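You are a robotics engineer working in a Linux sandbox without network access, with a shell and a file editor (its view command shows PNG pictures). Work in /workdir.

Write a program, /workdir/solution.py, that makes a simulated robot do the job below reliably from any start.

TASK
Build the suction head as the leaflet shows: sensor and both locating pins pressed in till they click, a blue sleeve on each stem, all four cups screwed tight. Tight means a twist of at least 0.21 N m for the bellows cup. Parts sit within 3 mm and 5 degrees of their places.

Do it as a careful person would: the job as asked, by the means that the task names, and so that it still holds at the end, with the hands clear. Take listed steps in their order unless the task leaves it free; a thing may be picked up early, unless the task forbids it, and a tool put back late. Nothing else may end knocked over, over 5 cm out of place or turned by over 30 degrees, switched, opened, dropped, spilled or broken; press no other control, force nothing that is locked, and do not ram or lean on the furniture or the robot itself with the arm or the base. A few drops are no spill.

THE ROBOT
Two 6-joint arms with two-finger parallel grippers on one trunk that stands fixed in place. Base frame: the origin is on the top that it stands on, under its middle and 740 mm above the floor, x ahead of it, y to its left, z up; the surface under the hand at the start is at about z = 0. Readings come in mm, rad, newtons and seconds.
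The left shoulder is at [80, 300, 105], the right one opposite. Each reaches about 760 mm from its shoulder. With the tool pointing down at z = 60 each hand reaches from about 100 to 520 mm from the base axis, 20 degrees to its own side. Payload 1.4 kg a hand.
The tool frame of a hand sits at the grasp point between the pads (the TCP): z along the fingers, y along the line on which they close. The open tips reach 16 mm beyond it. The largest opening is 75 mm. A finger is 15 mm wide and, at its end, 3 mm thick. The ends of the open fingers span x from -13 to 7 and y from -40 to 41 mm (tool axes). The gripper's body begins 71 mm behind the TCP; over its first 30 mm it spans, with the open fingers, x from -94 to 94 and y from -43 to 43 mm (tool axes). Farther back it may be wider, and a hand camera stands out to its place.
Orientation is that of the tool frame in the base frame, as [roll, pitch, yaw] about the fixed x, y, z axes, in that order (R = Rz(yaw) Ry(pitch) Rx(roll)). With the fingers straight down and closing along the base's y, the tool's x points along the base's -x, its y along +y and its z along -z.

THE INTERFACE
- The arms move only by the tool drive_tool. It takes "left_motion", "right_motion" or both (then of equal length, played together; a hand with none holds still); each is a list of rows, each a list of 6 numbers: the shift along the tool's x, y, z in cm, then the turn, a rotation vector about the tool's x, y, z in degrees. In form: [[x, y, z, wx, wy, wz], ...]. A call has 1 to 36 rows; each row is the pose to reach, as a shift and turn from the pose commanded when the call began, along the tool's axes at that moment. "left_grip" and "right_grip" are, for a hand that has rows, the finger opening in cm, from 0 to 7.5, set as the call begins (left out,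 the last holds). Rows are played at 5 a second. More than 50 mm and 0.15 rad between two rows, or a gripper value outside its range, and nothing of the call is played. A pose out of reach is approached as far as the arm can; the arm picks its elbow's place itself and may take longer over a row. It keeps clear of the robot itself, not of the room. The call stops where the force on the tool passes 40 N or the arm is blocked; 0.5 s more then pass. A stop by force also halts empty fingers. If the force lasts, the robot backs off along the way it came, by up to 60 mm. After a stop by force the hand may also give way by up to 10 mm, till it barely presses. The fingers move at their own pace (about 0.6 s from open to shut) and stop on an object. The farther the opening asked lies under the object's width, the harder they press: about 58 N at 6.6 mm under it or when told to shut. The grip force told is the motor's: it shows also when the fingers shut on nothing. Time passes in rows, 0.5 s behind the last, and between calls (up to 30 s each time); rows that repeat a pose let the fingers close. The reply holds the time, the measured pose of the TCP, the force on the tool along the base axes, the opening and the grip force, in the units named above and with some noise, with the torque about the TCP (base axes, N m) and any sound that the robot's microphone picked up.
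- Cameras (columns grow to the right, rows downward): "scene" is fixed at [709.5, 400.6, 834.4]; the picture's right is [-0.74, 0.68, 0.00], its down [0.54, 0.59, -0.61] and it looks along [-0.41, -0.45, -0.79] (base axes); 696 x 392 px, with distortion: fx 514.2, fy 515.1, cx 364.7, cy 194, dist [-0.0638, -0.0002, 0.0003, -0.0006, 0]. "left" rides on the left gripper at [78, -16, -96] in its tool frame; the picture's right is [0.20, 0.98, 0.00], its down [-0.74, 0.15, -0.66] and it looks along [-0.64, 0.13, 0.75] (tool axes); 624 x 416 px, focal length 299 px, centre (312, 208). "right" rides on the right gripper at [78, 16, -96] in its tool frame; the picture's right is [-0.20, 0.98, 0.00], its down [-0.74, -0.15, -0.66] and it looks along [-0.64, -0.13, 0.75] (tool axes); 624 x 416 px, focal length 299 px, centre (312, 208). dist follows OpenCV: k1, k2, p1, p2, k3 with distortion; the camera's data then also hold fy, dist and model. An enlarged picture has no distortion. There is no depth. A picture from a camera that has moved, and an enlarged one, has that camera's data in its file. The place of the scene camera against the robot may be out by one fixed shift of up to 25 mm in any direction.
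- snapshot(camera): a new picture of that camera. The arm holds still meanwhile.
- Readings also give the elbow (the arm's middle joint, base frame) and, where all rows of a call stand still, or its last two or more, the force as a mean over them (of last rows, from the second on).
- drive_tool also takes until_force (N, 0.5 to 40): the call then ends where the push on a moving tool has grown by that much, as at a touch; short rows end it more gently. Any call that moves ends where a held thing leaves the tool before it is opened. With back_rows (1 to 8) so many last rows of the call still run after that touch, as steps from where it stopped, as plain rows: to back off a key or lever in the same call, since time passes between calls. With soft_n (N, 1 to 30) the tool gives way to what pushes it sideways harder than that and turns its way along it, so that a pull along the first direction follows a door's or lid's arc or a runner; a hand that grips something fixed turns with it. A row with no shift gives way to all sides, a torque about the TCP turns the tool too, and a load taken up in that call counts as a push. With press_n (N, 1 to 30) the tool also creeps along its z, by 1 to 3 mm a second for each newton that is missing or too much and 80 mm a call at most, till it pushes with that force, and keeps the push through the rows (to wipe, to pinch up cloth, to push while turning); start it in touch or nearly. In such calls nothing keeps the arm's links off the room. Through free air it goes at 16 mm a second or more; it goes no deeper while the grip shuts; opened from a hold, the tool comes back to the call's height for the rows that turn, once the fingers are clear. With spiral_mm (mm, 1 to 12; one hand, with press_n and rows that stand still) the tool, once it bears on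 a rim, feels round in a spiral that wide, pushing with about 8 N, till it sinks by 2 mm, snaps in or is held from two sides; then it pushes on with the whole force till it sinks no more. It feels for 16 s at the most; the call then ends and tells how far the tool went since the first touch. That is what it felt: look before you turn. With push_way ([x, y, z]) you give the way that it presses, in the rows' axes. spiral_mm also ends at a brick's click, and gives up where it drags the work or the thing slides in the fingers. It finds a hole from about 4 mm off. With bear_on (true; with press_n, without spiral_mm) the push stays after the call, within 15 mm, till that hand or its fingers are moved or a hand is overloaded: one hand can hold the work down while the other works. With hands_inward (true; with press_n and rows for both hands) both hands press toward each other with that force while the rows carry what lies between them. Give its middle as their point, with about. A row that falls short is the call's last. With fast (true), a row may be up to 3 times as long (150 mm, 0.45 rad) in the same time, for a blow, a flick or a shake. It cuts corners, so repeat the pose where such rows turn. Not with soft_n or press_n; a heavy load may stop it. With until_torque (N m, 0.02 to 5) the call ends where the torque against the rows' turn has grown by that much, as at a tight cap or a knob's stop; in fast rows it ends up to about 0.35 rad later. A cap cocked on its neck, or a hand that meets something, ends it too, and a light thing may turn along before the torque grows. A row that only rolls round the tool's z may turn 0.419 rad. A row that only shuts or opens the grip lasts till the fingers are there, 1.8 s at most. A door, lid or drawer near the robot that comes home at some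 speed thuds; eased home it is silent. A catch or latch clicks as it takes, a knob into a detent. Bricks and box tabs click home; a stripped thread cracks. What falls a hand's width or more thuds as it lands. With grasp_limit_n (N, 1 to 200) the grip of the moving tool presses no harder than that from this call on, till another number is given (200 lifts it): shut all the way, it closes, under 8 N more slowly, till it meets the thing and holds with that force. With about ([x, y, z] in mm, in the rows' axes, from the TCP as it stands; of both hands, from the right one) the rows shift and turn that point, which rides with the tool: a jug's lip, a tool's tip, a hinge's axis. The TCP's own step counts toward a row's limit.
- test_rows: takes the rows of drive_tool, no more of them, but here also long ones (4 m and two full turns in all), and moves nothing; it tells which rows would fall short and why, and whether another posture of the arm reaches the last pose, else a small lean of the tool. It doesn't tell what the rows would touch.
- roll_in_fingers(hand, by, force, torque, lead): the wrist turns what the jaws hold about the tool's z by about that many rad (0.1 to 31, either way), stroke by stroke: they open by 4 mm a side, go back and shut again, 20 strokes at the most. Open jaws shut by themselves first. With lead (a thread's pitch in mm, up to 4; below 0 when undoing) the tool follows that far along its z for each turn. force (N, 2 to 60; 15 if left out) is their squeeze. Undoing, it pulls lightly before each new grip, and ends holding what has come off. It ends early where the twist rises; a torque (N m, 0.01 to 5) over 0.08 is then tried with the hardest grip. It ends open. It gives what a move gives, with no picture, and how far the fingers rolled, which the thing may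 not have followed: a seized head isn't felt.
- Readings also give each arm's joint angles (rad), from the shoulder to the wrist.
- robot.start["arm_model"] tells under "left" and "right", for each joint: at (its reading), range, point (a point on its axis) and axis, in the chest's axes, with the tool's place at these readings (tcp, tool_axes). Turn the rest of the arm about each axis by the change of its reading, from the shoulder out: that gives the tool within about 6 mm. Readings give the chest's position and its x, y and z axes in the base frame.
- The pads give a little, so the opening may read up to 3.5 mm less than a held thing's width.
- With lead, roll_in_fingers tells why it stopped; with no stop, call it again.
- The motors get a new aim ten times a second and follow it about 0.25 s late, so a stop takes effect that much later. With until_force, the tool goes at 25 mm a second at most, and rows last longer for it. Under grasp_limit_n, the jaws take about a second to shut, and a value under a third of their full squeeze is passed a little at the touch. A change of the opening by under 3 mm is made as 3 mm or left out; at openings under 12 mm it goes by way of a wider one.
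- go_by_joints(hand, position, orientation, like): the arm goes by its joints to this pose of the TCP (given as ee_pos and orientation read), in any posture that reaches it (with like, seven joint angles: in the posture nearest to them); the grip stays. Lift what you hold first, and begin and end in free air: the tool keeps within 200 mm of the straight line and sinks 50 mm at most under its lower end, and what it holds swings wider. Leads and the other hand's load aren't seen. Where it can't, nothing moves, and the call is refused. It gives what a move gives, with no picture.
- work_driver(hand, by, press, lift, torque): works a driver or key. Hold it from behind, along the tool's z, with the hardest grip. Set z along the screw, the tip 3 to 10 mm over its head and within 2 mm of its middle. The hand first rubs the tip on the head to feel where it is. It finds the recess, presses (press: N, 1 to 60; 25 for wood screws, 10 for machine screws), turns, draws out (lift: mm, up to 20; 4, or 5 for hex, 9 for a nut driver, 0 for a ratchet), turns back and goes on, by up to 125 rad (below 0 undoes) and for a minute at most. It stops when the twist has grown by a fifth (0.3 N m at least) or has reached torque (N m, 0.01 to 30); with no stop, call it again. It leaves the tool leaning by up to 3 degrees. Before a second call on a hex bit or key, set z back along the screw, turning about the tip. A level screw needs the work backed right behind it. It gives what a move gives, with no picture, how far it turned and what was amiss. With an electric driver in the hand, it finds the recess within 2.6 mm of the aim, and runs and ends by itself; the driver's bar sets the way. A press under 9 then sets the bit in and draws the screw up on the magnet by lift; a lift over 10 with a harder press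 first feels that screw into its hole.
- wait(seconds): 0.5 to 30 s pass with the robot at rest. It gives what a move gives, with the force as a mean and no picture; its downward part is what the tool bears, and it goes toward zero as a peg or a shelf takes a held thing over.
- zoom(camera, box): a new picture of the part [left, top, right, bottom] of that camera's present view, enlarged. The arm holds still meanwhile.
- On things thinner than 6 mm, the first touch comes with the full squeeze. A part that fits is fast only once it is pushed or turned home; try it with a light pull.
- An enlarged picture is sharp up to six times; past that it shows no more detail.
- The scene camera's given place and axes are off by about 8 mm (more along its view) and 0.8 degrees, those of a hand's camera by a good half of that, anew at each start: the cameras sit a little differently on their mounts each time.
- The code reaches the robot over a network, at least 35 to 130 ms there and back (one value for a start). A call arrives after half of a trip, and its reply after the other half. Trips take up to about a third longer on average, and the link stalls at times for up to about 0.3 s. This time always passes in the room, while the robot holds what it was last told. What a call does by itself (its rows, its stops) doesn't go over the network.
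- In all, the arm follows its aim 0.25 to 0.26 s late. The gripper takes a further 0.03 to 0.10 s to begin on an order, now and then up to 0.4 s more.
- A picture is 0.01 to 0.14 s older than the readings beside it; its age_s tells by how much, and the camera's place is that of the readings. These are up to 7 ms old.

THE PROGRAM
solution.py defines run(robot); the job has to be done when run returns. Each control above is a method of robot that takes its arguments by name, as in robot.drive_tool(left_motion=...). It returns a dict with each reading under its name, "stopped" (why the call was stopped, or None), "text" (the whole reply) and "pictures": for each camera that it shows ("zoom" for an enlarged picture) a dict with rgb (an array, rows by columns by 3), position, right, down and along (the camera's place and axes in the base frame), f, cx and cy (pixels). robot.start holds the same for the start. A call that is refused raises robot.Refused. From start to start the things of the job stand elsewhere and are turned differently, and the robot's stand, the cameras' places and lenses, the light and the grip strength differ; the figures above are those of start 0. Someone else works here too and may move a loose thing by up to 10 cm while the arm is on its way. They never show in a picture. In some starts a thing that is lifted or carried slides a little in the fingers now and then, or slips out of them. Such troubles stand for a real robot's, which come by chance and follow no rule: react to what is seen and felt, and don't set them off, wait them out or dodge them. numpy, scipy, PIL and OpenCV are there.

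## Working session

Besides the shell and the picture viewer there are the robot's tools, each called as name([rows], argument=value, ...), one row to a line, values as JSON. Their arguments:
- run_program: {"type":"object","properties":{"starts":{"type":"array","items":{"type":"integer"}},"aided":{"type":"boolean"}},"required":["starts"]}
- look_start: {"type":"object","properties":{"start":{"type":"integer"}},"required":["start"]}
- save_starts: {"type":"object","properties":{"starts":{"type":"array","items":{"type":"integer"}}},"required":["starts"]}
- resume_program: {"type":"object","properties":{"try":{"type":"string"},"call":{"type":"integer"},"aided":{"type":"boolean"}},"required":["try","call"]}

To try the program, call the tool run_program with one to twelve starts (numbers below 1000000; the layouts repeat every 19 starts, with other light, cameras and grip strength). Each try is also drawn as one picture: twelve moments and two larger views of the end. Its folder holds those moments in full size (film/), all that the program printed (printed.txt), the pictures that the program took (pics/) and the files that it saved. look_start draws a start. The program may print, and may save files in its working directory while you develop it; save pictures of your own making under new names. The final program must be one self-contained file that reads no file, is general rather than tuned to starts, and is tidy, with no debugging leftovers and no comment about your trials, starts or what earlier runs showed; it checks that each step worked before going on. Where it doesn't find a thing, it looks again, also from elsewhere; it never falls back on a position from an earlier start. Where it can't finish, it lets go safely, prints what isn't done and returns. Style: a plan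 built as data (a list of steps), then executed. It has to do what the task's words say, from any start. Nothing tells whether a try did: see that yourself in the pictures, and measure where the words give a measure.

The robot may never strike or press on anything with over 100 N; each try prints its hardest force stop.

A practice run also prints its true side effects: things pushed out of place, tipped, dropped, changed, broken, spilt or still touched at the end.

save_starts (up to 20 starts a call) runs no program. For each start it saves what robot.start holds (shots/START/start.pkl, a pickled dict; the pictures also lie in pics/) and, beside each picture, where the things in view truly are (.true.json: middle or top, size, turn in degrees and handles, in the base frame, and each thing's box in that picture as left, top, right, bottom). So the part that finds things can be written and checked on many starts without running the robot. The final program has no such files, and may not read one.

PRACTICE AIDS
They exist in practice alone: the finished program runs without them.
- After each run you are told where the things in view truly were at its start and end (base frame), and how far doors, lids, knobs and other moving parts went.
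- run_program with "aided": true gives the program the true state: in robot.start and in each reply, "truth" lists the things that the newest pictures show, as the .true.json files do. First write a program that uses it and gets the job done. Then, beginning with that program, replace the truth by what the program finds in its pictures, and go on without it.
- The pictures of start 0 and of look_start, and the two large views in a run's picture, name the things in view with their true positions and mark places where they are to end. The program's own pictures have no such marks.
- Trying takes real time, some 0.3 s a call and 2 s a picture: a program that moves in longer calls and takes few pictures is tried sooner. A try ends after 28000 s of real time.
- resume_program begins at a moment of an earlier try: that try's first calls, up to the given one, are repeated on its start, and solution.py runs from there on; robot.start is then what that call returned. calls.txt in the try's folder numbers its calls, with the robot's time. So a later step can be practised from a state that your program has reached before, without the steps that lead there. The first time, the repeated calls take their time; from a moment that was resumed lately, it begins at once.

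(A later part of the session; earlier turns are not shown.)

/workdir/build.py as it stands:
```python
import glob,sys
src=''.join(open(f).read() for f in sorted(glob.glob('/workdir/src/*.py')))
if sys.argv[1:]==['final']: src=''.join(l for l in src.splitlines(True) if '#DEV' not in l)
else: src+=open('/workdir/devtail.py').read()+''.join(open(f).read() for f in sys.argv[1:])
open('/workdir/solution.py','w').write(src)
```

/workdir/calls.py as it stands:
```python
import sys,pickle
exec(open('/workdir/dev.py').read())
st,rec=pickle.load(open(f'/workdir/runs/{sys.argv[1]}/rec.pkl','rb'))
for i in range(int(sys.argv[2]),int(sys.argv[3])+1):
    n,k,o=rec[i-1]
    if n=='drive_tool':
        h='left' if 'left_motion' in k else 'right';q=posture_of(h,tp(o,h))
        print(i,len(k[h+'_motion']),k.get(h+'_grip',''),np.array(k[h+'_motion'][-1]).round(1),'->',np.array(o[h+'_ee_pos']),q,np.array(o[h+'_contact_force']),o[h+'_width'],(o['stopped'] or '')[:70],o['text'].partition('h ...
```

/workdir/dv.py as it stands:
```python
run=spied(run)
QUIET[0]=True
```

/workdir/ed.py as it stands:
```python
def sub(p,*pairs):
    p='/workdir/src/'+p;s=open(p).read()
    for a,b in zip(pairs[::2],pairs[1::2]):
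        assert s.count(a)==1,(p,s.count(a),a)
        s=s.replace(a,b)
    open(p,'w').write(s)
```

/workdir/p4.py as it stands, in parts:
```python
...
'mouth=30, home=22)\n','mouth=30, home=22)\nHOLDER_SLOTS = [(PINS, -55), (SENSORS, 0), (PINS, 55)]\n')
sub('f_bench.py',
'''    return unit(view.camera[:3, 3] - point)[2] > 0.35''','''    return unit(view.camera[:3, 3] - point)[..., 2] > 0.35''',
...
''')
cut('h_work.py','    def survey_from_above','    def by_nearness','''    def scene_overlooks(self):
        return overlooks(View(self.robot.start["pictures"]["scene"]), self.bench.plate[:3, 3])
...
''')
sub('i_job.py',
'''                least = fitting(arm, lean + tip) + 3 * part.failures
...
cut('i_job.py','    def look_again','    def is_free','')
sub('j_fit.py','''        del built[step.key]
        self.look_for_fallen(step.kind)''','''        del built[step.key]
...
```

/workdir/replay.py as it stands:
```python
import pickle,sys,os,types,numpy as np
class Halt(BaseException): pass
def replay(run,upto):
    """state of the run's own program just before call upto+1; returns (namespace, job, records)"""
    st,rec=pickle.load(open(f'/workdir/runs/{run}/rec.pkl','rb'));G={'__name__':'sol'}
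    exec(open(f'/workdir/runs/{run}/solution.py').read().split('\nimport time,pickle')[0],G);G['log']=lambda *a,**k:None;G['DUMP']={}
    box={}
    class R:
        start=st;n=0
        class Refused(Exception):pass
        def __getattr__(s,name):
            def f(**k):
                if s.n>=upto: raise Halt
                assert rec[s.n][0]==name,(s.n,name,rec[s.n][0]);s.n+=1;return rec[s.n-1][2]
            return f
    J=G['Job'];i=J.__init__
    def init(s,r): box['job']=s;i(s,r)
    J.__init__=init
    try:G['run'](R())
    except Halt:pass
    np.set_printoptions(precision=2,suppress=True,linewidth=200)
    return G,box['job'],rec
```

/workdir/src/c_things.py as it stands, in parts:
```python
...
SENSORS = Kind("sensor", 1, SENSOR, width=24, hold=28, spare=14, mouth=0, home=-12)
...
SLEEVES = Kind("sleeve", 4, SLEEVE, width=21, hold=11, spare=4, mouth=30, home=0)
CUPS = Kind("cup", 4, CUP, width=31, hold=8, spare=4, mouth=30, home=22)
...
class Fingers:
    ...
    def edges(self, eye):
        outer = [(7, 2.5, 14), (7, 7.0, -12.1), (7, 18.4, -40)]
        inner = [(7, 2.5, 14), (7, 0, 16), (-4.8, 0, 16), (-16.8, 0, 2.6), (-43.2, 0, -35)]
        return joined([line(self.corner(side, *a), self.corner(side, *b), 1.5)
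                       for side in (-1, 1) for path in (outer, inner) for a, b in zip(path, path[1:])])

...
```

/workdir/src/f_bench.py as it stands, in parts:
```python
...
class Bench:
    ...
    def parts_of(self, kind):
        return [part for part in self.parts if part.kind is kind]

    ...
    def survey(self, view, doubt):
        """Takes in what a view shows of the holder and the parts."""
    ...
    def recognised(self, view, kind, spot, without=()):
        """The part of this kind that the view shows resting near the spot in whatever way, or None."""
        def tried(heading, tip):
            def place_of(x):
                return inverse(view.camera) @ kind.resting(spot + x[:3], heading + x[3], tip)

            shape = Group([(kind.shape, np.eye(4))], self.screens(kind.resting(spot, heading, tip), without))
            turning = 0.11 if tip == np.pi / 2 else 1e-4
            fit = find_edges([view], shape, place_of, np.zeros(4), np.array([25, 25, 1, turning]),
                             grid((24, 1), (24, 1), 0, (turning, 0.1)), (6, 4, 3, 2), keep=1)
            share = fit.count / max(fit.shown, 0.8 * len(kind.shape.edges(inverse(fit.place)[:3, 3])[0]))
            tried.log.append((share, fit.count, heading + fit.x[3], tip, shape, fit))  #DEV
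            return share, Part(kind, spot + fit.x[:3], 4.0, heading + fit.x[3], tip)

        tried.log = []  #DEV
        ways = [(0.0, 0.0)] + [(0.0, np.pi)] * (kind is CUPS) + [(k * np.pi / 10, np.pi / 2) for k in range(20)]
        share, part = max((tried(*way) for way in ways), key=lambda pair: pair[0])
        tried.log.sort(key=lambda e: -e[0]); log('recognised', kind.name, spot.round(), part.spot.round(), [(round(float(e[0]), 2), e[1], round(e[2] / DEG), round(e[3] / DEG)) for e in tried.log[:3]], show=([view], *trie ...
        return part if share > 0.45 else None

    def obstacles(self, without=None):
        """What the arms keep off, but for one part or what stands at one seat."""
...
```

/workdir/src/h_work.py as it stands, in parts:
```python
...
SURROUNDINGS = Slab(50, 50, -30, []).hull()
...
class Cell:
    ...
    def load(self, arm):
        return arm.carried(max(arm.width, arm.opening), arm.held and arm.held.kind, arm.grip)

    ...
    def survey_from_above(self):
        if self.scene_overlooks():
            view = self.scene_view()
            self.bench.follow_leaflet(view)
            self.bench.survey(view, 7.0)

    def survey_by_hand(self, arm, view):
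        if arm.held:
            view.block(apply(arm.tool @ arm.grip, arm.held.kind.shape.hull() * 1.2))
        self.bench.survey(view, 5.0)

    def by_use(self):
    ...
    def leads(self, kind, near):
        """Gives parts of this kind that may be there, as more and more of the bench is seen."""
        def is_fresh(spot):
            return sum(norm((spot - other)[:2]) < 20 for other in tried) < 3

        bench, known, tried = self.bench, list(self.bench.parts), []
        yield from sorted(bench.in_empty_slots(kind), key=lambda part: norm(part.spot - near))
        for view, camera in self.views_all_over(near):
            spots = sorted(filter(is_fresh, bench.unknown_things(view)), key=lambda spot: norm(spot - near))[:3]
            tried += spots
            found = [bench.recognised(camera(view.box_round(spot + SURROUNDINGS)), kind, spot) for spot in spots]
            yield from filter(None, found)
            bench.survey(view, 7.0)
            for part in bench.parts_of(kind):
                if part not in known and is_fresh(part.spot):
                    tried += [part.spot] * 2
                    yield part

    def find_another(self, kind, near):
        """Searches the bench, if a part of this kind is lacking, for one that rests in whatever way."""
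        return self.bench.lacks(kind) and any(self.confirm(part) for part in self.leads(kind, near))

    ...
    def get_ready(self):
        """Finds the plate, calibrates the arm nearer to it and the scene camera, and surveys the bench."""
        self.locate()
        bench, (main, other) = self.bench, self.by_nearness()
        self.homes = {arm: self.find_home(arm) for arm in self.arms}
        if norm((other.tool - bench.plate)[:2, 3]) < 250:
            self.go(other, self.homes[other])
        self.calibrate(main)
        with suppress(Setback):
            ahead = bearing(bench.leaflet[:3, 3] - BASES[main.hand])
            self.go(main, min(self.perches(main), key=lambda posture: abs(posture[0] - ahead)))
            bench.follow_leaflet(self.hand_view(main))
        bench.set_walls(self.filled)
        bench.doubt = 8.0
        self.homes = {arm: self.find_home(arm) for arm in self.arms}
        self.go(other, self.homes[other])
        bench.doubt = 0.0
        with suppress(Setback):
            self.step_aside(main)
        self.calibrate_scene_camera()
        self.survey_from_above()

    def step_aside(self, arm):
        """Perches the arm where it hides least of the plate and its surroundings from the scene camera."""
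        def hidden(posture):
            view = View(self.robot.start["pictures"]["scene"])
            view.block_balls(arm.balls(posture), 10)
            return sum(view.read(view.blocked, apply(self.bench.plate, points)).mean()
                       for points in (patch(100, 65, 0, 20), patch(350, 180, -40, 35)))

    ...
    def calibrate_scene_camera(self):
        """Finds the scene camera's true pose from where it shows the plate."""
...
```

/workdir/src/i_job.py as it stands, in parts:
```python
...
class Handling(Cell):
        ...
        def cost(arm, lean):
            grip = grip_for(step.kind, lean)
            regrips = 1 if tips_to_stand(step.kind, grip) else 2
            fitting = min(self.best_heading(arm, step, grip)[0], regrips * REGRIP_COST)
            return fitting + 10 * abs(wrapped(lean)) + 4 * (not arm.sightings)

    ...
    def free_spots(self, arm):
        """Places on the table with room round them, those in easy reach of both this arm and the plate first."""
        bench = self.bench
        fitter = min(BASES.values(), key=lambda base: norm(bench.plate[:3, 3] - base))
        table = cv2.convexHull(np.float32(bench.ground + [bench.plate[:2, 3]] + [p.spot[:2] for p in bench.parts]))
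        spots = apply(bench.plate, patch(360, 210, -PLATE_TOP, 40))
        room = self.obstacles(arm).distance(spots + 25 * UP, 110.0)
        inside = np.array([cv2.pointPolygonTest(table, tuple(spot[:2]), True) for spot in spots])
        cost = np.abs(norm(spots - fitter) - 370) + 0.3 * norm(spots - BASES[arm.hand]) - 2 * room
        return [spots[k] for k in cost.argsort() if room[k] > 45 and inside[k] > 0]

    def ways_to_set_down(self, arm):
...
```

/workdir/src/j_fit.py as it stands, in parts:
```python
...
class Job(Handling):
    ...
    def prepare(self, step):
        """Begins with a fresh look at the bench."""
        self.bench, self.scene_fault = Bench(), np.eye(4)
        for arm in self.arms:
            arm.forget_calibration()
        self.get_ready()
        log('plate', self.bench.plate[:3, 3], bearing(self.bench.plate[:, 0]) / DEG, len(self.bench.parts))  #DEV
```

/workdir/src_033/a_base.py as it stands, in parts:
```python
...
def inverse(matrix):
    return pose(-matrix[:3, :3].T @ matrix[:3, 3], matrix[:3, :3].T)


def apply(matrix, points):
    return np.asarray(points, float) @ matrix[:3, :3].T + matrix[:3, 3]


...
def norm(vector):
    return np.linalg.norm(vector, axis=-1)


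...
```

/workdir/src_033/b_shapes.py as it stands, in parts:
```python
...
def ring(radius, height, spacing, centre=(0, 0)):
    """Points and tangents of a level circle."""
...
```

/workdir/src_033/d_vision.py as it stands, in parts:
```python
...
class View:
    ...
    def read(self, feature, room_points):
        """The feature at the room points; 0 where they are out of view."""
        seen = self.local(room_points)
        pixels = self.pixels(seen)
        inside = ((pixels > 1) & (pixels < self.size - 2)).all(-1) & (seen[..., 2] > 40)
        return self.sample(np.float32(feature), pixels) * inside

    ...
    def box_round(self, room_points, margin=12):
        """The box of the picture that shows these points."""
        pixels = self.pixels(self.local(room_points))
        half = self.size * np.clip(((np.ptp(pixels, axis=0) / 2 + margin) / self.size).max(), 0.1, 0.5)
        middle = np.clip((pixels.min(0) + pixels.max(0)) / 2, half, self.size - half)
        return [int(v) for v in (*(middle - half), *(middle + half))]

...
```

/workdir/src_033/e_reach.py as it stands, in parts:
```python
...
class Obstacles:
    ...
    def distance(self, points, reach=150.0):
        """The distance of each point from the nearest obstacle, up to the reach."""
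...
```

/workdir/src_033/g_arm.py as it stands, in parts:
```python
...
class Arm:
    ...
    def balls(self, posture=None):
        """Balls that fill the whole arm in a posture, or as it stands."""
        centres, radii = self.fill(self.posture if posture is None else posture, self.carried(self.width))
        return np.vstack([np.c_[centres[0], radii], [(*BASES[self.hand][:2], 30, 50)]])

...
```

View /workdir/v/a.png

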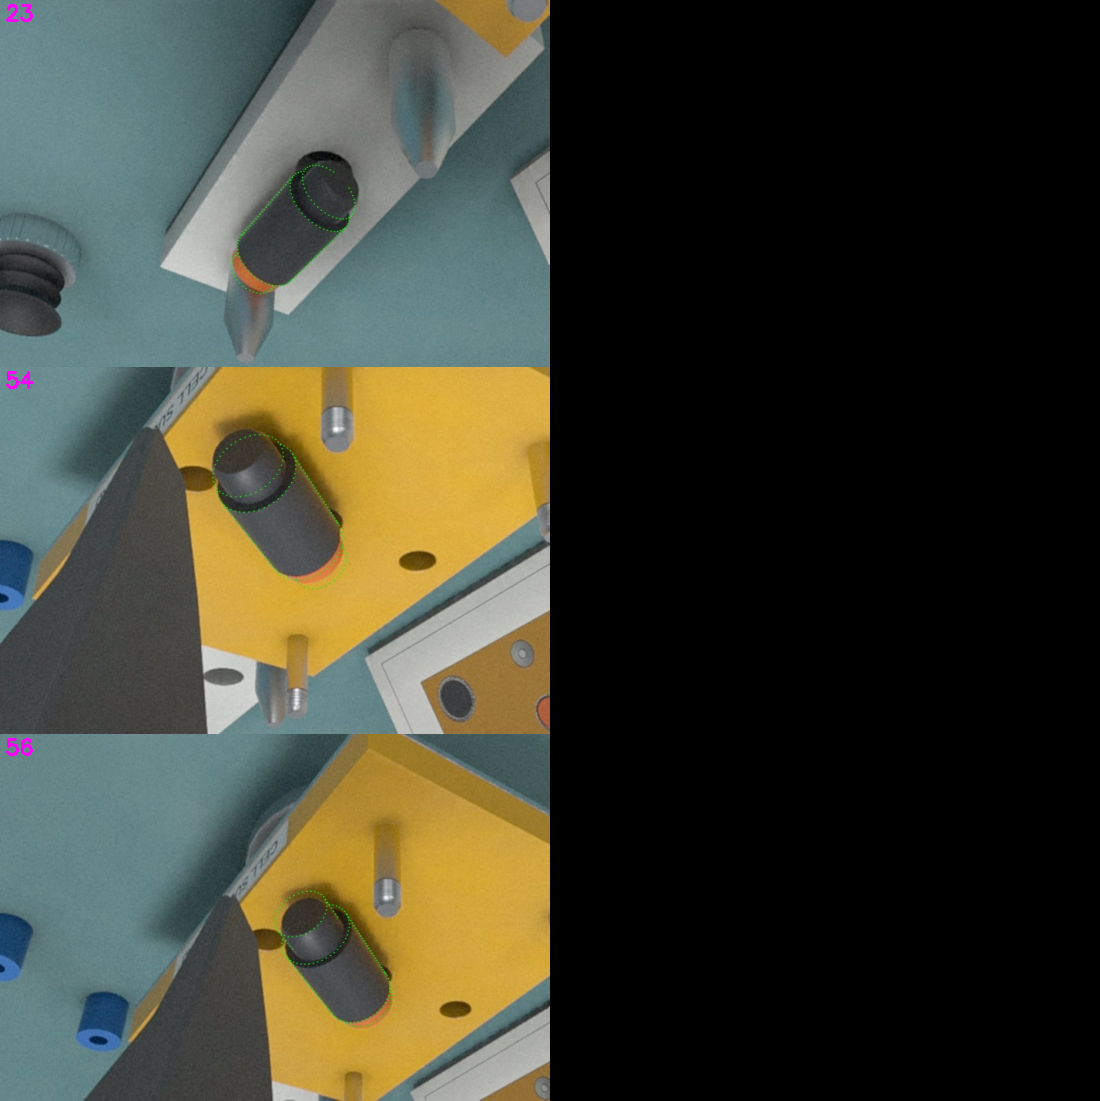

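```bash
cd /workdir && python calls.py 034_start2 166 174 | cut -c1-330; grep -n -i "side eff\|pushed\|touch" runs/034_start2/printed.txt | head; ls runs/034_start2 | head -20
```

```text
167 13  [4.6 0.  3.6 1.1 0.9 0.9] -> [123.1  88.2  54.7] [ 1.44 -0.01  2.36 -0.1  -0.08 -0.01] [ 0.2 -0.2  0.8] 38.3  
168 5  [-0.2 -0.1 -0.1 -0.7 -0.2 -1.1] -> [123.8  89.2  57.7] [ 1.43 -0.01  2.35 -0.09 -0.06  0.02] [ 0.1 -0.5  0.6] 38.3  
169 3  [0.3 0.1 0.2 0.3 0.1 0.5] -> [123.3  88.3  52.4] [ 1.43 -0.01  2.37 -0.12 -0.06  0.01] [ 0.3 -0.4  0.6] 38.3  
172 8  [ 1.3  0.2  1.   0.3 -0.  -0. ] -> [122.7  88.3  50.3] [ 1.44  0.    2.37 -0.12 -0.07  0.01] [ 1.5 -2.  18.9] 38.3  
173 2  [-1.1 -0.1 -0.9  0.   0.1 -0.2] -> [122.8  88.1  51.1] [ 1.44 -0.    2.37 -0.12 -0.07  0.01] [ 0.3 -0.1  3.6] 38.3  
174 4  [-2.8 -0.4 -1.8  0.3 -1.6 -0.4] -> [124.7  88.4  73.4] [ 1.44 -0.05  2.32 -0.03 -0.07  0.02] [-0.9  0.5 -0.4] 38.3  
calls.txt
dump.pkl
f001.jpg
f002.jpg
f003.jpg
f004.jpg
f005.jpg
f006.jpg
f007.jpg
f008.jpg
f009.jpg
f010.jpg
f011.jpg
f012.jpg
f013.jpg
f014.jpg
f015.jpg
f016.jpg
f017.jpg
f018.jpg
```

```bash
cd /workdir && cat > y1.py <<'E'
from replay import *
import json
G,job,rec=replay('034_start2',171)
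arm=job.busy
print([(p.kind.name,p.spot.round()) for p in job.bench.parts]); print(job.bench.plate[:3,3])
b=arm.balls(); o=job.obstacles(arm,job.bench.parts_of(G['SENSORS'])[0])
d=o.distance(b[:,:3])-b[:,3]
for k in d.argsort()[:6]: print(b[k],d[k])
k=(b[:,2]-b[:,3]).argsort()[:8];print(b[k])
print(b[-18:])
for t in json.load(open('shots/2/pics/'+[f for f in os.listdir('shots/2/pics') if 'scene' in f and 'true' in f][0])): print(t)
E
python y1.py 2>&1 | cut -c1-220 | tail -60
```

```text
Traceback (most recent call last):
  File "/workdir/y1.py", line 3, in <module>
    G,job,rec=replay('034_start2',171)
              ~~~~~~^^^^^^^^^^^^^^^^^^
  File "/workdir/replay.py", line 19, in replay
    try:G['run'](R())
        ~~~~~~~~^^^^^
  File "<string>", line 2428, in run
  File "<string>", line 2377, in carry_out
  File "<string>", line 2366, in recover
  File "<string>", line 1493, in find_another
  File "<string>", line 1493, in <genexpr>
  File "<string>", line 1608, in confirm
  File "<string>", line 1389, in go
  File "<string>", line 1216, in follow
  File "<string>", line 1190, in drive
  File "/workdir/replay.py", line 14, in f
    assert rec[s.n][0]==name,(s.n,name,rec[s.n][0]);s.n+=1;return rec[s.n-1][2]
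           ^^^^^^^^^^^^^^^^^
AssertionError: (52, 'drive_tool', 'snapshot')
```

```bash
cd /workdir && ls shots/2/pics runs/034_start2/film; python - <<'E'
import json,glob
for f in glob.glob('/workdir/shots/2/**/*scene*.true.json',recursive=True):
    d=json.load(open(f))
    d=d if isinstance(d,list) else list(d.values())[0]
    for t in d: print({k:v for k,v in t.items() if k in('name','middle','top','position')})
E
```

```text
runs/034_start2/film:
00_0s.png
01_18s.png
02_44s.png
03_62s.png
04_86s.png
05_119s.png
06_150s.png
07_191s.png
08_247s.png
09_300s.png
10_346s.png
11_402s.png

shots/2/pics:
000_left.json
000_left.png
000_left.true.json
000_right.json
000_right.png
000_right.true.json
000_scene.json
000_scene.png
000_scene.true.jsonTraceback (most recent call last):
  File "<stdin>", line 5, in <module>
TypeError: 'float' object is not iterable
```

```bash
cd /workdir && python -c "
import json;d=json.load(open('shots/2/pics/000_scene.true.json'));print(type(d),list(d)[:5]);
for k,v in d.items():
    if isinstance(v,list) and v and isinstance(v[0],dict):
        for t in v: print(t.get('name'),t.get('middle') or t.get('top'))
"; grep -n "^\[17[0-3]\]\|^17[0-3]" runs/034_start2/calls.txt | cut -c1-100
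```

```text
<class 'dict'> ['time_s', 'things']
spacer sleeve None
spacer sleeve None
spacer sleeve None
spacer sleeve None
bellows cup None
bellows cup None
bellows cup None
locating pin None
locating pin None
part sensor None
leaflet None
170:170 278.5 s snapshot
171:171 278.6 s zoom
172:172 281.1 s drive_tool
173:173 282.1 s drive_tool
```

View /workdir/runs/034_start2/film/10_346s.png

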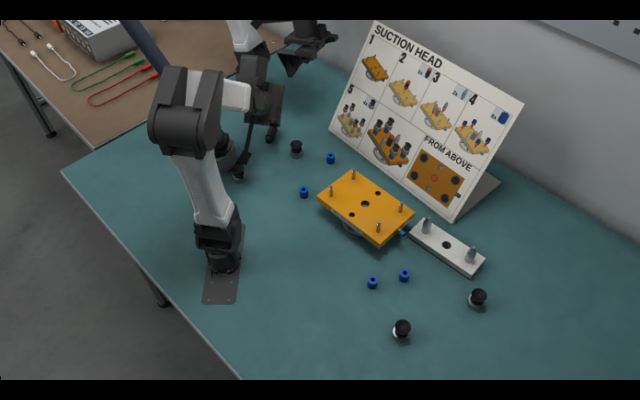

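```bash
cd /workdir && cat > p5.py <<'E'
from ed import sub
sub('f_bench.py',
'''            share = fit.count / max(fit.shown, 0.8 * len(kind.shape.edges(inverse(fit.place)[:3, 3])[0]))
''','''            share = fit.count / max(fit.shown, 0.8 * len(kind.shape.edges(inverse(fit.place)[:3, 3])[0]))
            if kind is SENSORS:
                share -= 0.5 * view.read(orange, apply(view.camera @ fit.place, ring(8, 4, 3)[0])).mean()
''',
'''        tried.log = []  #DEV
''','''        tried.log = []  #DEV
        orange = view.orange()
''',
'''        """The part of this kind that the view shows resting near the spot in whatever way, or None."""
''','''        """The part of this kind that the view shows resting near the spot in whatever way, or None.

        The sensor's two ends are much alike, but its foot is not orange.
        """
''')
sub('h_work.py',
'''            tried += spots
            found = [bench.recognised(camera(view.box_round(spot + SURROUNDINGS)), kind, spot) for spot in spots]
            yield from filter(None, found)
            bench.survey(view, 7.0)
            for part in bench.parts_of(kind):
                if part not in known and is_fresh(part.spot):
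                    tried += [part.spot] * 2
                    yield part
''','''            bench.survey(view, 7.0)
            found = [part for part in bench.parts_of(kind) if part not in known and is_fresh(part.spot)]
            tried += [part.spot for part in found] * 2 or spots
            if not found:
                found = [bench.recognised(camera(view.box_round(spot + SURROUNDINGS)), kind, spot) for spot in spots]
            yield from filter(None, found)
''',
'''        self.calibrate_scene_camera()
        self.survey_from_above()
''','''        self.calibrate_scene_camera()

    def take_stock(self):
        """Surveys the bench and searches for what is hidden, so that no part is in the way unknown."""
        self.survey_from_above()
        for kind in (SENSORS, SLEEVES, CUPS):
            for _ in range(kind.count):
                if not self.find_another(kind, self.bench.plate[:3, 3]):
                    break
''',
'''calibrates the arm nearer to it and the scene camera, and surveys the bench."""''','''and calibrates the arm nearer to it and the scene camera."""''')
sub('j_fit.py','''        self.get_ready()
''','''        self.get_ready()
        self.take_stock()
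''')
sub('i_job.py','''        return [spots[k] for k in cost.argsort() if room[k] > 45 and inside[k] > 0]
''','''        used = norm(spots[:, None, :2] - bench.ground[-3:]).min(1) < 15
        return [spots[k] for k in cost.argsort() if room[k] > 45 and inside[k] > 0 and not used[k]]
''')
E
python p5.py && grep -n "ground" src/*.py | cut -c1-170
```

```text
src/f_bench.py:66:    ground = np.stack(np.meshgrid(middle[0] + steps, middle[1] + steps, 0, indexing="ij"), -1)[:, :, 0]
src/f_bench.py:72:            level, chosen = view.read(feature, ground + UP * z), points[:, 2] == z
src/f_bench.py:165:        self.ground = [base[:2] for base in BASES.values()]
src/i_job.py:277:            self.bench.ground.append(part.spot[:2])
src/i_job.py:287:        table = cv2.convexHull(np.float32(bench.ground + [bench.plate[:2, 3]] + [p.spot[:2] for p in bench.parts]))
src/i_job.py:292:        used = norm(spots[:, None, :2] - bench.ground[-3:]).min(1) < 15
```

```bash
cd /workdir && python build.py dv.py && python -c "import solution"
```

```text
(no output)
```

run_program(starts=[101,255,232,400,401,402,403,404,405,406,407,408])

```text
start 101: the program ran to its end; ended at 1354 s after 702 calls; force stops 0; side effects: none; picture: runs/035_start101/film.png
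truly, at the start (base frame, mm): spacer sleeve middle [273.0, -99.0, 11.0], turned -34.0 degrees; spacer sleeve middle [360.0, -63.0, 11.0], turned -21.0 degrees; spacer sleeve middle [377.0, -381.0, 11.0], turned -45.0 degrees; spacer sleeve middle [445.0, -405.0, 11.0], turned -19.0 degrees; bellows cup middle [231.0, 4.0, 19.0], turned -97.0 degrees; bellows cup middle [70.0, -73.0, 19.0], turned -151.0 degrees; bellows cup middle [463.0, -456.0, 19.0], turned -140.0 degrees; locating pin middle [520.0, -202.0, 37.0], turned -134.0 degrees; locating pin middle [599.0, -279.0, 37.0], turned -134.0 degrees; part sensor middle [559.0, -241.0, 36.0], turned -134.0 degrees; pin holder middle [559.0, -241.0, 10.0], turned -44.0 degrees; leaflet middle [503.0, 33.0, 133.0], turned -47.0 degrees
truly, at the end (base frame, mm): spacer sleeve middle [432.0, -215.0, 69.0], turned 93.0 degrees; spacer sleeve middle [285.0, -169.0, 69.0], turned 13.0 degrees; spacer sleeve middle [336.0, -119.0, 69.0], turned -17.0 degrees; bellows cup middle [286.0, -170.0, 98.0], turned -9.0 degrees; bellows cup middle [337.0, -119.0, 98.0], turned 59.0 degrees; bellows cup middle [433.0, -215.0, 98.0], turned -66.0 degrees; locating pin middle [329.0, -222.0, 75.0], turned 5.0 degrees; locating pin middle [389.0, -162.0, 75.0], turned -128.0 degrees; part sensor middle [359.0, -192.0, 74.0], turned -93.0 degrees; leaflet middle [503.0, 33.0, 133.0], turned -47.0 degrees; pin holder middle [559.0, -241.0, 10.0], turned -44.0 degrees
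! other grasp -14 heading 145 slant 18 cost 10.42
! slid [ 0.78  0.04 -4.85] [-0.31 -2.27] 0.90 0.91 #141
The suction head is built.
cpu 104 calls 702

start 255: the program ran to its end; ended at 1271 s after 654 calls; force stops 0; side effects: none; picture: runs/035_start255/film.png
truly, at the start (base frame, mm): spacer sleeve middle [251.0, -24.0, 11.0], turned -82.0 degrees; spacer sleeve middle [319.0, -12.0, 11.0], turned -61.0 degrees; spacer sleeve middle [376.0, -442.0, 11.0], turned -26.0 degrees; spacer sleeve middle [398.0, -361.0, 11.0], turned -8.0 degrees; bellows cup middle [127.0, -66.0, 19.0], turned -119.0 degrees; bellows cup middle [158.0, -196.0, 19.0], turned -109.0 degrees; bellows cup middle [425.0, -483.0, 19.0], turned -104.0 degrees; bellows cup middle [570.0, -387.0, 19.0], turned -152.0 degrees; locating pin middle [487.0, -178.0, 37.0], turned -151.0 degrees; locating pin middle [540.0, -274.0, 37.0], turned -151.0 degrees; part sensor middle [513.0, -226.0, 36.0], turned -151.0 degrees; leaflet middle [560.0, 0.0, 133.0], turned -46.0 degrees
truly, at the end (base frame, mm): spacer sleeve middle [337.0, -118.0, 69.0], turned -126.0 degrees; spacer sleeve middle [382.0, -266.0, 69.0], turned -109.0 degrees; spacer sleeve middle [432.0, -215.0, 69.0], turned -165.0 degrees; spacer sleeve middle [285.0, -169.0, 69.0], turned 44.0 degrees; bellows cup middle [286.0, -170.0, 98.0], turned -69.0 degrees; bellows cup middle [382.0, -266.0, 98.0], turned -96.0 degrees; bellows cup middle [337.0, -119.0, 98.0], turned 54.0 degrees; bellows cup middle [433.0, -215.0, 98.0], turned -75.0 degrees; locating pin middle [329.0, -222.0, 75.0], turned 22.0 degrees; locating pin middle [389.0, -163.0, 75.0], turned -15.0 degrees; part sensor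 middle [359.0, -192.0, 74.0], turned 116.0 degrees; pin holder middle [513.0, -226.0, 10.0], turned -61.0 degrees; leaflet middle [560.0, 0.0, 133.0], turned -46.0 degrees
! slid [ 2.52 -0.39 -0.59] [0.   0.23] 0.59 0.60 #29
The suction head is built.
cpu 80 calls 654

start 232: the program ran to its end; ended at 1488 s after 805 calls; force stops 0; side effects: none; picture: runs/035_start232/film.png
truly, at the start (base frame, mm): spacer sleeve middle [307.0, 236.0, 11.0], turned -95.0 degrees; spacer sleeve middle [338.0, 291.0, 11.0], turned -123.0 degrees; spacer sleeve middle [235.0, 20.0, 11.0], turned -50.0 degrees; bellows cup middle [251.0, 243.0, 19.0], turned 142.0 degrees; bellows cup middle [426.0, 267.0, 19.0], turned -165.0 degrees; bellows cup middle [294.0, -210.0, 19.0], turned -169.0 degrees; locating pin middle [430.0, -124.0, 37.0], turned 150.0 degrees; locating pin middle [374.0, -219.0, 37.0], turned 150.0 degrees; part sensor middle [402.0, -171.0, 36.0], turned 150.0 degrees; pin holder middle [402.0, -171.0, 10.0], turned -120.0 degrees; leaflet middle [566.0, 223.0, 133.0], turned -90.0 degrees
truly, at the end (base frame, mm): spacer sleeve middle [354.0, 42.0, 69.0], turned 49.0 degrees; spacer sleeve middle [354.0, 178.0, 69.0], turned 175.0 degrees; spacer sleeve middle [282.0, 178.0, 69.0], turned -7.0 degrees; spacer sleeve middle [282.0, 42.0, 69.0], turned 51.0 degrees; bellows cup middle [282.0, 42.0, 98.0], turned 56.0 degrees; bellows cup middle [282.0, 178.0, 98.0], turned 179.0 degrees; bellows cup middle [354.0, 42.0, 98.0], turned -79.0 degrees; bellows cup middle [354.0, 178.0, 98.0], turned -110.0 degrees; locating pin middle [360.0, 110.0, 75.0], turned -73.0 degrees; locating pin middle [276.0, 110.0, 75.0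], turned 170.0 degrees; part sensor middle [318.0, 110.0, 74.0], turned 169.0 degrees; pin holder middle [402.0, -171.0, 10.0], turned -120.0 degrees; leaflet middle [566.0, 223.0, 133.0], turned -90.0 degrees
! other grasp 36 heading -60 slant 0 cost 11.60
! set down [193.09 -51.96   0.  ] heading 110 tip 0
! set down [151.22 -92.09   0.  ] heading 78 tip 0
SETBACK locating pin (0, 42) the locating pin is no longer under the fingers
! other grasp -14 heading 75 slant 18 cost 11.27
The suction head is built.
cpu 105 calls 805

start 400: the program ran to its end; ended at 1311 s after 725 calls; force stops 0; side effects: none; picture: runs/035_start400/film.png
truly, at the start (base frame, mm): spacer sleeve middle [245.0, -185.0, 11.0], turned -81.0 degrees; spacer sleeve middle [172.0, -136.0, 11.0], turned -111.0 degrees; spacer sleeve middle [320.0, -530.0, 11.0], turned -102.0 degrees; spacer sleeve middle [255.0, -426.0, 11.0], turned -53.0 degrees; bellows cup middle [366.0, -139.0, 19.0], turned 153.0 degrees; bellows cup middle [379.0, 14.0, 19.0], turned 179.0 degrees; bellows cup middle [177.0, -436.0, 19.0], turned -159.0 degrees; bellows cup middle [211.0, -547.0, 19.0], turned 164.0 degrees; locating pin middle [418.0, -363.0, 37.0], turned 162.0 degrees; locating pin middle [384.0, -468.0, 37.0], turned 162.0 degrees; part sensor middle [401.0, -416.0, 36.0], turned 162.0 degrees; pin holder middle [401.0, -416.0, 10.0], turned -108.0 degrees
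truly, at the end (base frame, mm): spacer sleeve middle [354.0, -358.0, 69.0], turned 168.0 degrees; spacer sleeve middle [281.0, -222.0, 69.0], turned -167.0 degrees; spacer sleeve middle [354.0, -221.0, 69.0], turned -43.0 degrees; spacer sleeve middle [282.0, -359.0, 69.0], turned 4.0 degrees; bellows cup middle [282.0, -222.0, 98.0], turned -122.0 degrees; bellows cup middle [354.0, -358.0, 98.0], turned -142.0 degrees; bellows cup middle [282.0, -358.0, 98.0], turned -119.0 degrees; bellows cup middle [354.0, -222.0, 98.0], turned -56.0 degrees; locating pin middle [360.0, -290.0, 75.0], turned -135.0 degrees; locating pin middle [276.0, -290.0, 76.0], turned -53.0 degrees; part sensor middle [318.0, -290.0, 74.0], turned -161.0 degrees; pin holder middle [401.0, -416.0, 10.0], turned -108.0 degrees; leaflet middle [582.0, -183.0, 133.0], turned -94.0 degrees
The suction head is built.
cpu 140 calls 725

start 401: the program ran to its end; ended at 1289 s after 674 calls; force stops 0; side effects: none; picture: runs/035_start401/film.png
truly, at the start (base frame, mm): spacer sleeve middle [222.0, -119.0, 11.0], turned -46.0 degrees; spacer sleeve middle [286.0, -8.0, 11.0], turned -46.0 degrees; spacer sleeve middle [368.0, -359.0, 11.0], turned -51.0 degrees; spacer sleeve middle [434.0, -344.0, 11.0], turned -47.0 degrees; bellows cup middle [65.0, -66.0, 19.0], turned -127.0 degrees; bellows cup middle [200.0, 16.0, 19.0], turned -150.0 degrees; bellows cup middle [415.0, -467.0, 19.0], turned -100.0 degrees; bellows cup middle [570.0, -404.0, 19.0], turned -159.0 degrees; locating pin middle [490.0, -239.0, 37.0], turned -133.0 degrees; locating pin middle [570.0, -313.0, 37.0], turned -133.0 degrees; part sensor middle [530.0, -276.0, 36.0], turned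 -133.0 degrees; leaflet middle [490.0, 12.0, 133.0], turned -49.0 degrees
truly, at the end (base frame, mm): spacer sleeve middle [382.0, -265.0, 69.0], turned -149.0 degrees; spacer sleeve middle [432.0, -214.0, 69.0], turned 132.0 degrees; spacer sleeve middle [337.0, -118.0, 69.0], turned 13.0 degrees; spacer sleeve middle [285.0, -170.0, 69.0], turned 2.0 degrees; bellows cup middle [337.0, -119.0, 98.0], turned 31.0 degrees; bellows cup middle [433.0, -215.0, 98.0], turned -135.0 degrees; bellows cup middle [286.0, -170.0, 98.0], turned 49.0 degrees; bellows cup middle [382.0, -266.0, 98.0], turned -73.0 degrees; locating pin middle [329.0, -222.0, 75.0], turned 154.0 degrees; locating pin middle [389.0, -163.0, 75.0], turned -145.0 degrees; part sensor middle [359.0, -192.0, 74.0], turned -5.0 degrees; pin holder middle [530.0, -276.0, 10.0], turned -43.0 degrees; leaflet middle [490.0, 12.0, 133.0], turned -49.0 degrees
! slid [-0.02  0.12 -1.91] [-0.08 -0.56] 0.83 0.83 #114
! other grasp -26 heading -12 slant 0 cost 15.80
SETBACK cup (68, -36) the cup is not as it was
The suction head is built.
cpu 87 calls 674

start 402: the program ran to its end; ended at 1329 s after 732 calls; force stops 0; side effects: none; picture: runs/035_start402/film.png
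truly, at the start (base frame, mm): spacer sleeve middle [232.0, 283.0, 11.0], turned -150.0 degrees; spacer sleeve middle [436.0, 216.0, 11.0], turned -102.0 degrees; spacer sleeve middle [79.0, -10.0, 11.0], turned -109.0 degrees; spacer sleeve middle [188.0, 51.0, 11.0], turned -109.0 degrees; bellows cup middle [309.0, 311.0, 19.0], turned 148.0 degrees; bellows cup middle [454.0, 311.0, 19.0], turned 109.0 degrees; bellows cup middle [60.0, -147.0, 19.0], turned 116.0 degrees; bellows cup middle [93.0, -92.0, 19.0], turned 131.0 degrees; locating pin middle [298.0, -79.0, 37.0], turned 125.0 degrees; locating pin middle [208.0, -142.0, 37.0], turned 125.0 degrees; part sensor middle [253.0, -111.0, 36.0], turned 125.0 degrees; pin holder middle [253.0, -111.0, 10.0], turned -145.0 degrees; leaflet middle [578.0, 48.0, 133.0], turned -123.0 degrees
truly, at the end (base frame, mm): spacer sleeve middle [376.0, 87.0, 69.0], turned -53.0 degrees; spacer sleeve middle [325.0, 139.0, 69.0], turned -133.0 degrees; spacer sleeve middle [280.0, -9.0, 69.0], turned 63.0 degrees; spacer sleeve middle [229.0, 43.0, 69.0], turned 25.0 degrees; bellows cup middle [280.0, -8.0, 98.0], turned -149.0 degrees; bellows cup middle [325.0, 139.0, 98.0], turned 177.0 degrees; bellows cup middle [229.0, 42.0, 98.0], turned -128.0 degrees; bellows cup middle [376.0, 88.0, 98.0], turned -167.0 degrees; locating pin middle [273.0, 95.0, 75.0], turned 173.0 degrees; locating pin middle [332.0, 35.0, 75.0], turned -7.0 degrees; part sensor middle [303.0, 65.0, 74.0], turned 130.0 degrees; pin holder middle [253.0, -111.0, 10.0], turned -145.0 degrees; leaflet middle [578.0, 48.0, 133.0], turned -123.0 degrees
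! slid [-0.5   0.02 -2.85] [-0.41  0.8 ] 0.68 0.76 #49
! other grasp 28 heading -109 slant 0 cost 12.08
The suction head is built.
cpu 87 calls 732

start 403: the program ran to its end; ended at 1371 s after 711 calls; force stops 0; side effects: none; picture: runs/035_start403/film.png
truly, at the start (base frame, mm): spacer sleeve middle [307.0, 236.0, 11.0], turned -95.0 degrees; spacer sleeve middle [338.0, 291.0, 11.0], turned -123.0 degrees; spacer sleeve middle [105.0, -21.0, 11.0], turned -86.0 degrees; spacer sleeve middle [235.0, 20.0, 11.0], turned -50.0 degrees; bellows cup middle [251.0, 243.0, 19.0], turned 142.0 degrees; bellows cup middle [426.0, 267.0, 19.0], turned -165.0 degrees; bellows cup middle [294.0, -210.0, 19.0], turned -169.0 degrees; bellows cup middle [212.0, -161.0, 19.0], turned -148.0 degrees; locating pin middle [430.0, -124.0, 37.0], turned 150.0 degrees; locating pin middle [374.0, -219.0, 37.0], turned 150.0 degrees; part sensor middle [402.0, -171.0, 36.0], turned 150.0 degrees; pin holder middle [402.0, -171.0, 10.0], turned -120.0 degrees; leaflet middle [566.0, 223.0, 133.0], turned -90.0 degrees
truly, at the end (base frame, mm): spacer sleeve middle [354.0, 42.0, 69.0], turned 16.0 degrees; spacer sleeve middle [354.0, 179.0, 69.0], turned 165.0 degrees; spacer sleeve middle [282.0, 178.0, 69.0], turned -6.0 degrees; spacer sleeve middle [282.0, 42.0, 69.0], turned 29.0 degrees; bellows cup middle [282.0, 42.0, 98.0], turned 52.0 degrees; bellows cup middle [282.0, 178.0, 98.0], turned 173.0 degrees; bellows cup middle [354.0, 42.0, 98.0], turned -78.0 degrees; bellows cup middle [354.0, 178.0, 98.0], turned -100.0 degrees; locating pin middle [360.0, 109.0, 75.0], turned -156.0 degrees; locating pin middle [276.0, 110.0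, 75.0], turned 170.0 degrees; part sensor middle [318.0, 110.0, 74.0], turned 169.0 degrees; pin holder middle [402.0, -171.0, 10.0], turned -120.0 degrees; leaflet middle [566.0, 223.0, 133.0], turned -90.0 degrees
! other grasp 36 heading -60 slant 0 cost 11.56
! set down [193.56 -52.42   0.  ] heading 110 tip 0
! slid [-1.09  0.02 -1.09] [-0.3   1.89] 0.88 0.89 #104
! slid [ 0.31 -0.1  -0.27] [ 0.69 -0.3 ] 0.86 0.87 #131
! slid [-2.11 -0.14 -0.34] [ 0.01 -0.33] 0.85 0.87 #147
The suction head is built.
cpu 92 calls 711

start 404: the program ran to its end; ended at 1231 s after 651 calls; force stops 0; side effects: none; picture: runs/035_start404/film.png
truly, at the start (base frame, mm): spacer sleeve middle [115.0, -125.0, 11.0], turned -23.0 degrees; spacer sleeve middle [371.0, -52.0, 11.0], turned -48.0 degrees; spacer sleeve middle [320.0, -431.0, 11.0], turned -51.0 degrees; spacer sleeve middle [441.0, -274.0, 11.0], turned -60.0 degrees; bellows cup middle [52.0, -77.0, 19.0], turned -101.0 degrees; bellows cup middle [311.0, 4.0, 19.0], turned -140.0 degrees; bellows cup middle [381.0, -412.0, 19.0], turned -113.0 degrees; bellows cup middle [474.0, -448.0, 19.0], turned -168.0 degrees; locating pin middle [553.0, -276.0, 37.0], turned -149.0 degrees; locating pin middle [609.0, -371.0, 37.0], turned -149.0 degrees; part sensor middle [581.0, -324.0, 36.0], turned -149.0 degrees; leaflet middle [548.0, -19.0, 133.0], turned -44.0 degrees
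truly, at the end (base frame, mm): spacer sleeve middle [286.0, -170.0, 69.0], turned -54.0 degrees; spacer sleeve middle [382.0, -265.0, 69.0], turned -16.0 degrees; spacer sleeve middle [336.0, -118.0, 69.0], turned 59.0 degrees; spacer sleeve middle [433.0, -215.0, 69.0], turned -60.0 degrees; bellows cup middle [433.0, -215.0, 98.0], turned -5.0 degrees; bellows cup middle [382.0, -266.0, 98.0], turned 103.0 degrees; bellows cup middle [286.0, -170.0, 98.0], turned 15.0 degrees; bellows cup middle [337.0, -119.0, 98.0], turned -73.0 degrees; locating pin middle [330.0, -222.0, 75.0], turned -133.0 degrees; locating pin middle [389.0, -163.0, 75.0], turned 170.0 degrees; part sensor middle [359.0, -192.0, 74.0], turned -89.0 degrees; leaflet middle [548.0, -19.0, 133.0], turned -44.0 degrees; pin holder middle [581.0, -324.0, 10.0], turned -60.0 degrees
! slid [-0.17 -0.09 -0.28] [0.61 0.17] 0.77 0.86 #71
SETBACK cup (-68, -36) the cup is not as it was
! slid [  0.29  -0.76 -21.31] [-0.39 -1.02] 0.23 0.58 #146
! slid [-0.05 -0.18  0.47] [-1.28 -1.43] 0.68 0.79 #149
SETBACK cup (68, 36) a pose is out of reach
The suction head is built.
cpu 73 calls 651

start 405: the program ran to its end; ended at 1279 s after 661 calls; force stops 0; side effects: none; picture: runs/035_start405/film.png
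truly, at the start (base frame, mm): spacer sleeve middle [360.0, -63.0, 11.0], turned -21.0 degrees; spacer sleeve middle [377.0, -381.0, 11.0], turned -45.0 degrees; spacer sleeve middle [445.0, -405.0, 11.0], turned -19.0 degrees; bellows cup middle [231.0, 4.0, 19.0], turned -97.0 degrees; bellows cup middle [70.0, -73.0, 19.0], turned -151.0 degrees; bellows cup middle [463.0, -456.0, 19.0], turned -140.0 degrees; bellows cup middle [525.0, -422.0, 19.0], turned -144.0 degrees; locating pin middle [520.0, -202.0, 37.0], turned -134.0 degrees; locating pin middle [599.0, -279.0, 37.0], turned -134.0 degrees; part sensor middle [559.0, -241.0, 36.0], turned -134.0 degrees; pin holder middle [559.0, -241.0, 10.0], turned -44.0 degrees; leaflet middle [503.0, 33.0, 133.0], turned -47.0 degrees
truly, at the end (base frame, mm): spacer sleeve middle [285.0, -170.0, 69.0], turned -116.0 degrees; spacer sleeve middle [337.0, -118.0, 69.0], turned -45.0 degrees; spacer sleeve middle [433.0, -215.0, 69.0], turned -137.0 degrees; spacer sleeve middle [382.0, -265.0, 69.0], turned -109.0 degrees; bellows cup middle [433.0, -215.0, 98.0], turned -89.0 degrees; bellows cup middle [337.0, -119.0, 98.0], turned -32.0 degrees; bellows cup middle [286.0, -170.0, 98.0], turned 56.0 degrees; bellows cup middle [382.0, -266.0, 98.0], turned 19.0 degrees; locating pin middle [330.0, -222.0, 75.0], turned -6.0 degrees; locating pin middle [388.0, -162.0, 75.0], turned 143.0 degrees; part sensor middle [359.0, -192.0, 74.0], turned -93.0 degrees; leaflet middle [503.0, 33.0, 133.0], turned -47.0 degrees; pin holder middle [559.0, -241.0, 10.0], turned -44.0 degrees
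! other grasp 0 heading 91 slant 18 cost 12.29
SETBACK sleeve (-68, -36) the sleeve is no longer under the fingers
SETBACK sleeve (68, -36) the sleeve is not as it was
SETBACK sleeve (68, -36) the sleeve is not as it was
! slid [-0.87  0.   -2.41] [ 0.07 -1.2 ] 0.84 0.84 #106
! slid [ 0.34 -0.04 -7.98] [-1.48 -0.16] 0.27 0.76 #118
The suction head is built.
cpu 96 calls 661

start 406: the program ran to its end; ended at 1209 s after 645 calls; force stops 0; side effects: none; picture: runs/035_start406/film.png
truly, at the start (base frame, mm): spacer sleeve middle [201.0, -129.0, 11.0], turned -42.0 degrees; spacer sleeve middle [139.0, -178.0, 11.0], turned -29.0 degrees; spacer sleeve middle [314.0, -334.0, 11.0], turned -45.0 degrees; spacer sleeve middle [456.0, -367.0, 11.0], turned -17.0 degrees; bellows cup middle [211.0, 18.0, 19.0], turned -136.0 degrees; bellows cup middle [91.0, -41.0, 19.0], turned -154.0 degrees; bellows cup middle [367.0, -420.0, 19.0], turned -138.0 degrees; bellows cup middle [517.0, -451.0, 19.0], turned -105.0 degrees; locating pin middle [485.0, -225.0, 37.0], turned -139.0 degrees; locating pin middle [557.0, -308.0, 37.0], turned -139.0 degrees; part sensor middle [521.0, -266.0, 36.0], turned -139.0 degrees; leaflet middle [502.0, 9.0, 133.0], turned -36.0 degrees
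truly, at the end (base frame, mm): spacer sleeve middle [336.0, -119.0, 69.0], turned -65.0 degrees; spacer sleeve middle [382.0, -265.0, 69.0], turned -28.0 degrees; spacer sleeve middle [432.0, -215.0, 69.0], turned -12.0 degrees; spacer sleeve middle [286.0, -170.0, 69.0], turned 33.0 degrees; bellows cup middle [337.0, -119.0, 98.0], turned -94.0 degrees; bellows cup middle [382.0, -266.0, 98.0], turned -160.0 degrees; bellows cup middle [286.0, -170.0, 98.0], turned 9.0 degrees; bellows cup middle [433.0, -215.0, 98.0], turned -111.0 degrees; locating pin middle [389.0, -163.0, 75.0], turned -42.0 degrees; locating pin middle [329.0, -222.0, 75.0], turned -122.0 degrees; part sensor middle [359.0, -192.0, 74.0], turned -144.0 degrees; pin holder middle [521.0, -266.0, 10.0], turned -49.0 degrees; leaflet middle [502.0, 9.0, 133.0], turned -36.0 degrees
SETBACK locating pin (0, -42) the way to the locating pin's place is not free
SETBACK sleeve (-68, 36) the sleeve is not as it was
! other grasp 0 heading 35 slant 0 cost 12.02
! other grasp 0 heading 65 slant 0 cost 7.11
The suction head is built.
cpu 74 calls 645

start 407: the program ran to its end; ended at 1364 s after 709 calls; force stops 0; side effects: none; picture: runs/035_start407/film.png
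truly, at the start (base frame, mm): spacer sleeve middle [251.0, -24.0, 11.0], turned -82.0 degrees; spacer sleeve middle [319.0, -12.0, 11.0], turned -61.0 degrees; spacer sleeve middle [376.0, -442.0, 11.0], turned -26.0 degrees; spacer sleeve middle [398.0, -361.0, 11.0], turned -8.0 degrees; bellows cup middle [127.0, -66.0, 19.0], turned -119.0 degrees; bellows cup middle [158.0, -196.0, 19.0], turned -109.0 degrees; bellows cup middle [425.0, -483.0, 19.0], turned -104.0 degrees; bellows cup middle [570.0, -387.0, 19.0], turned -152.0 degrees; locating pin middle [487.0, -178.0, 37.0], turned -151.0 degrees; locating pin middle [540.0, -274.0, 37.0], turned -151.0 degrees; part sensor middle [513.0, -226.0, 36.0], turned -151.0 degrees; leaflet middle [560.0, 0.0, 133.0], turned -46.0 degrees
truly, at the end (base frame, mm): spacer sleeve middle [286.0, -169.0, 69.0], turned -95.0 degrees; spacer sleeve middle [382.0, -265.0, 69.0], turned -47.0 degrees; spacer sleeve middle [433.0, -215.0, 69.0], turned -152.0 degrees; spacer sleeve middle [336.0, -118.0, 69.0], turned 31.0 degrees; bellows cup middle [286.0, -170.0, 98.0], turned -68.0 degrees; bellows cup middle [382.0, -266.0, 98.0], turned -92.0 degrees; bellows cup middle [337.0, -119.0, 98.0], turned 55.0 degrees; bellows cup middle [433.0, -215.0, 98.0], turned -82.0 degrees; locating pin middle [329.0, -222.0, 75.0], turned 22.0 degrees; locating pin middle [388.0, -163.0, 75.0], turned -15.0 degrees; part sensor middle [359.0, -192.0, 74.0], turned 115.0 degrees; pin holder middle [513.0, -226.0, 10.0], turned -61.0 degrees; leaflet middle [560.0, 0.0, 133.0], turned -46.0 degrees
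! slid [ 0.46 -0.19 -0.41] [0.78 0.27] 0.79 0.91 #85
! missed sleeve
The suction head is built.
cpu 103 calls 709

start 408: the program ran to its end; ended at 1374 s after 742 calls; force stops 0; side effects: none; picture: runs/035_start408/film.png
truly, at the start (base frame, mm): spacer sleeve middle [226.0, -154.0, 11.0], turned -63.0 degrees; spacer sleeve middle [322.0, -45.0, 11.0], turned -62.0 degrees; spacer sleeve middle [417.0, -380.0, 11.0], turned -83.0 degrees; bellows cup middle [247.0, -29.0, 19.0], turned -117.0 degrees; bellows cup middle [456.0, -435.0, 19.0], turned -163.0 degrees; bellows cup middle [553.0, -417.0, 19.0], turned -129.0 degrees; locating pin middle [509.0, -256.0, 37.0], turned -140.0 degrees; locating pin middle [580.0, -340.0, 37.0], turned -140.0 degrees; part sensor middle [544.0, -298.0, 36.0], turned -140.0 degrees; leaflet middle [586.0, -51.0, 133.0], turned -41.0 degrees
truly, at the end (base frame, mm): spacer sleeve middle [336.0, -118.0, 69.0], turned -173.0 degrees; spacer sleeve middle [285.0, -169.0, 69.0], turned -99.0 degrees; spacer sleeve middle [432.0, -214.0, 69.0], turned -67.0 degrees; spacer sleeve middle [382.0, -266.0, 69.0], turned 11.0 degrees; bellows cup middle [337.0, -119.0, 98.0], turned -51.0 degrees; bellows cup middle [286.0, -170.0, 98.0], turned -122.0 degrees; bellows cup middle [382.0, -266.0, 98.0], turned -103.0 degrees; bellows cup middle [433.0, -215.0, 98.0], turned -53.0 degrees; locating pin middle [330.0, -222.0, 75.0], turned -150.0 degrees; locating pin middle [389.0, -163.0, 75.0], turned -102.0 degrees; part sensor middle [359.0, -192.0, 74.0], turned -89.0 degrees; pin holder middle [544.0, -298.0, 10.0], turned -50.0 degrees; leaflet middle [586.0, -51.0, 133.0], turned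 -41.0 degrees
SETBACK sleeve (-68, -36) the sleeve is no longer under the fingers
The suction head is built.
cpu 102 calls 742
```

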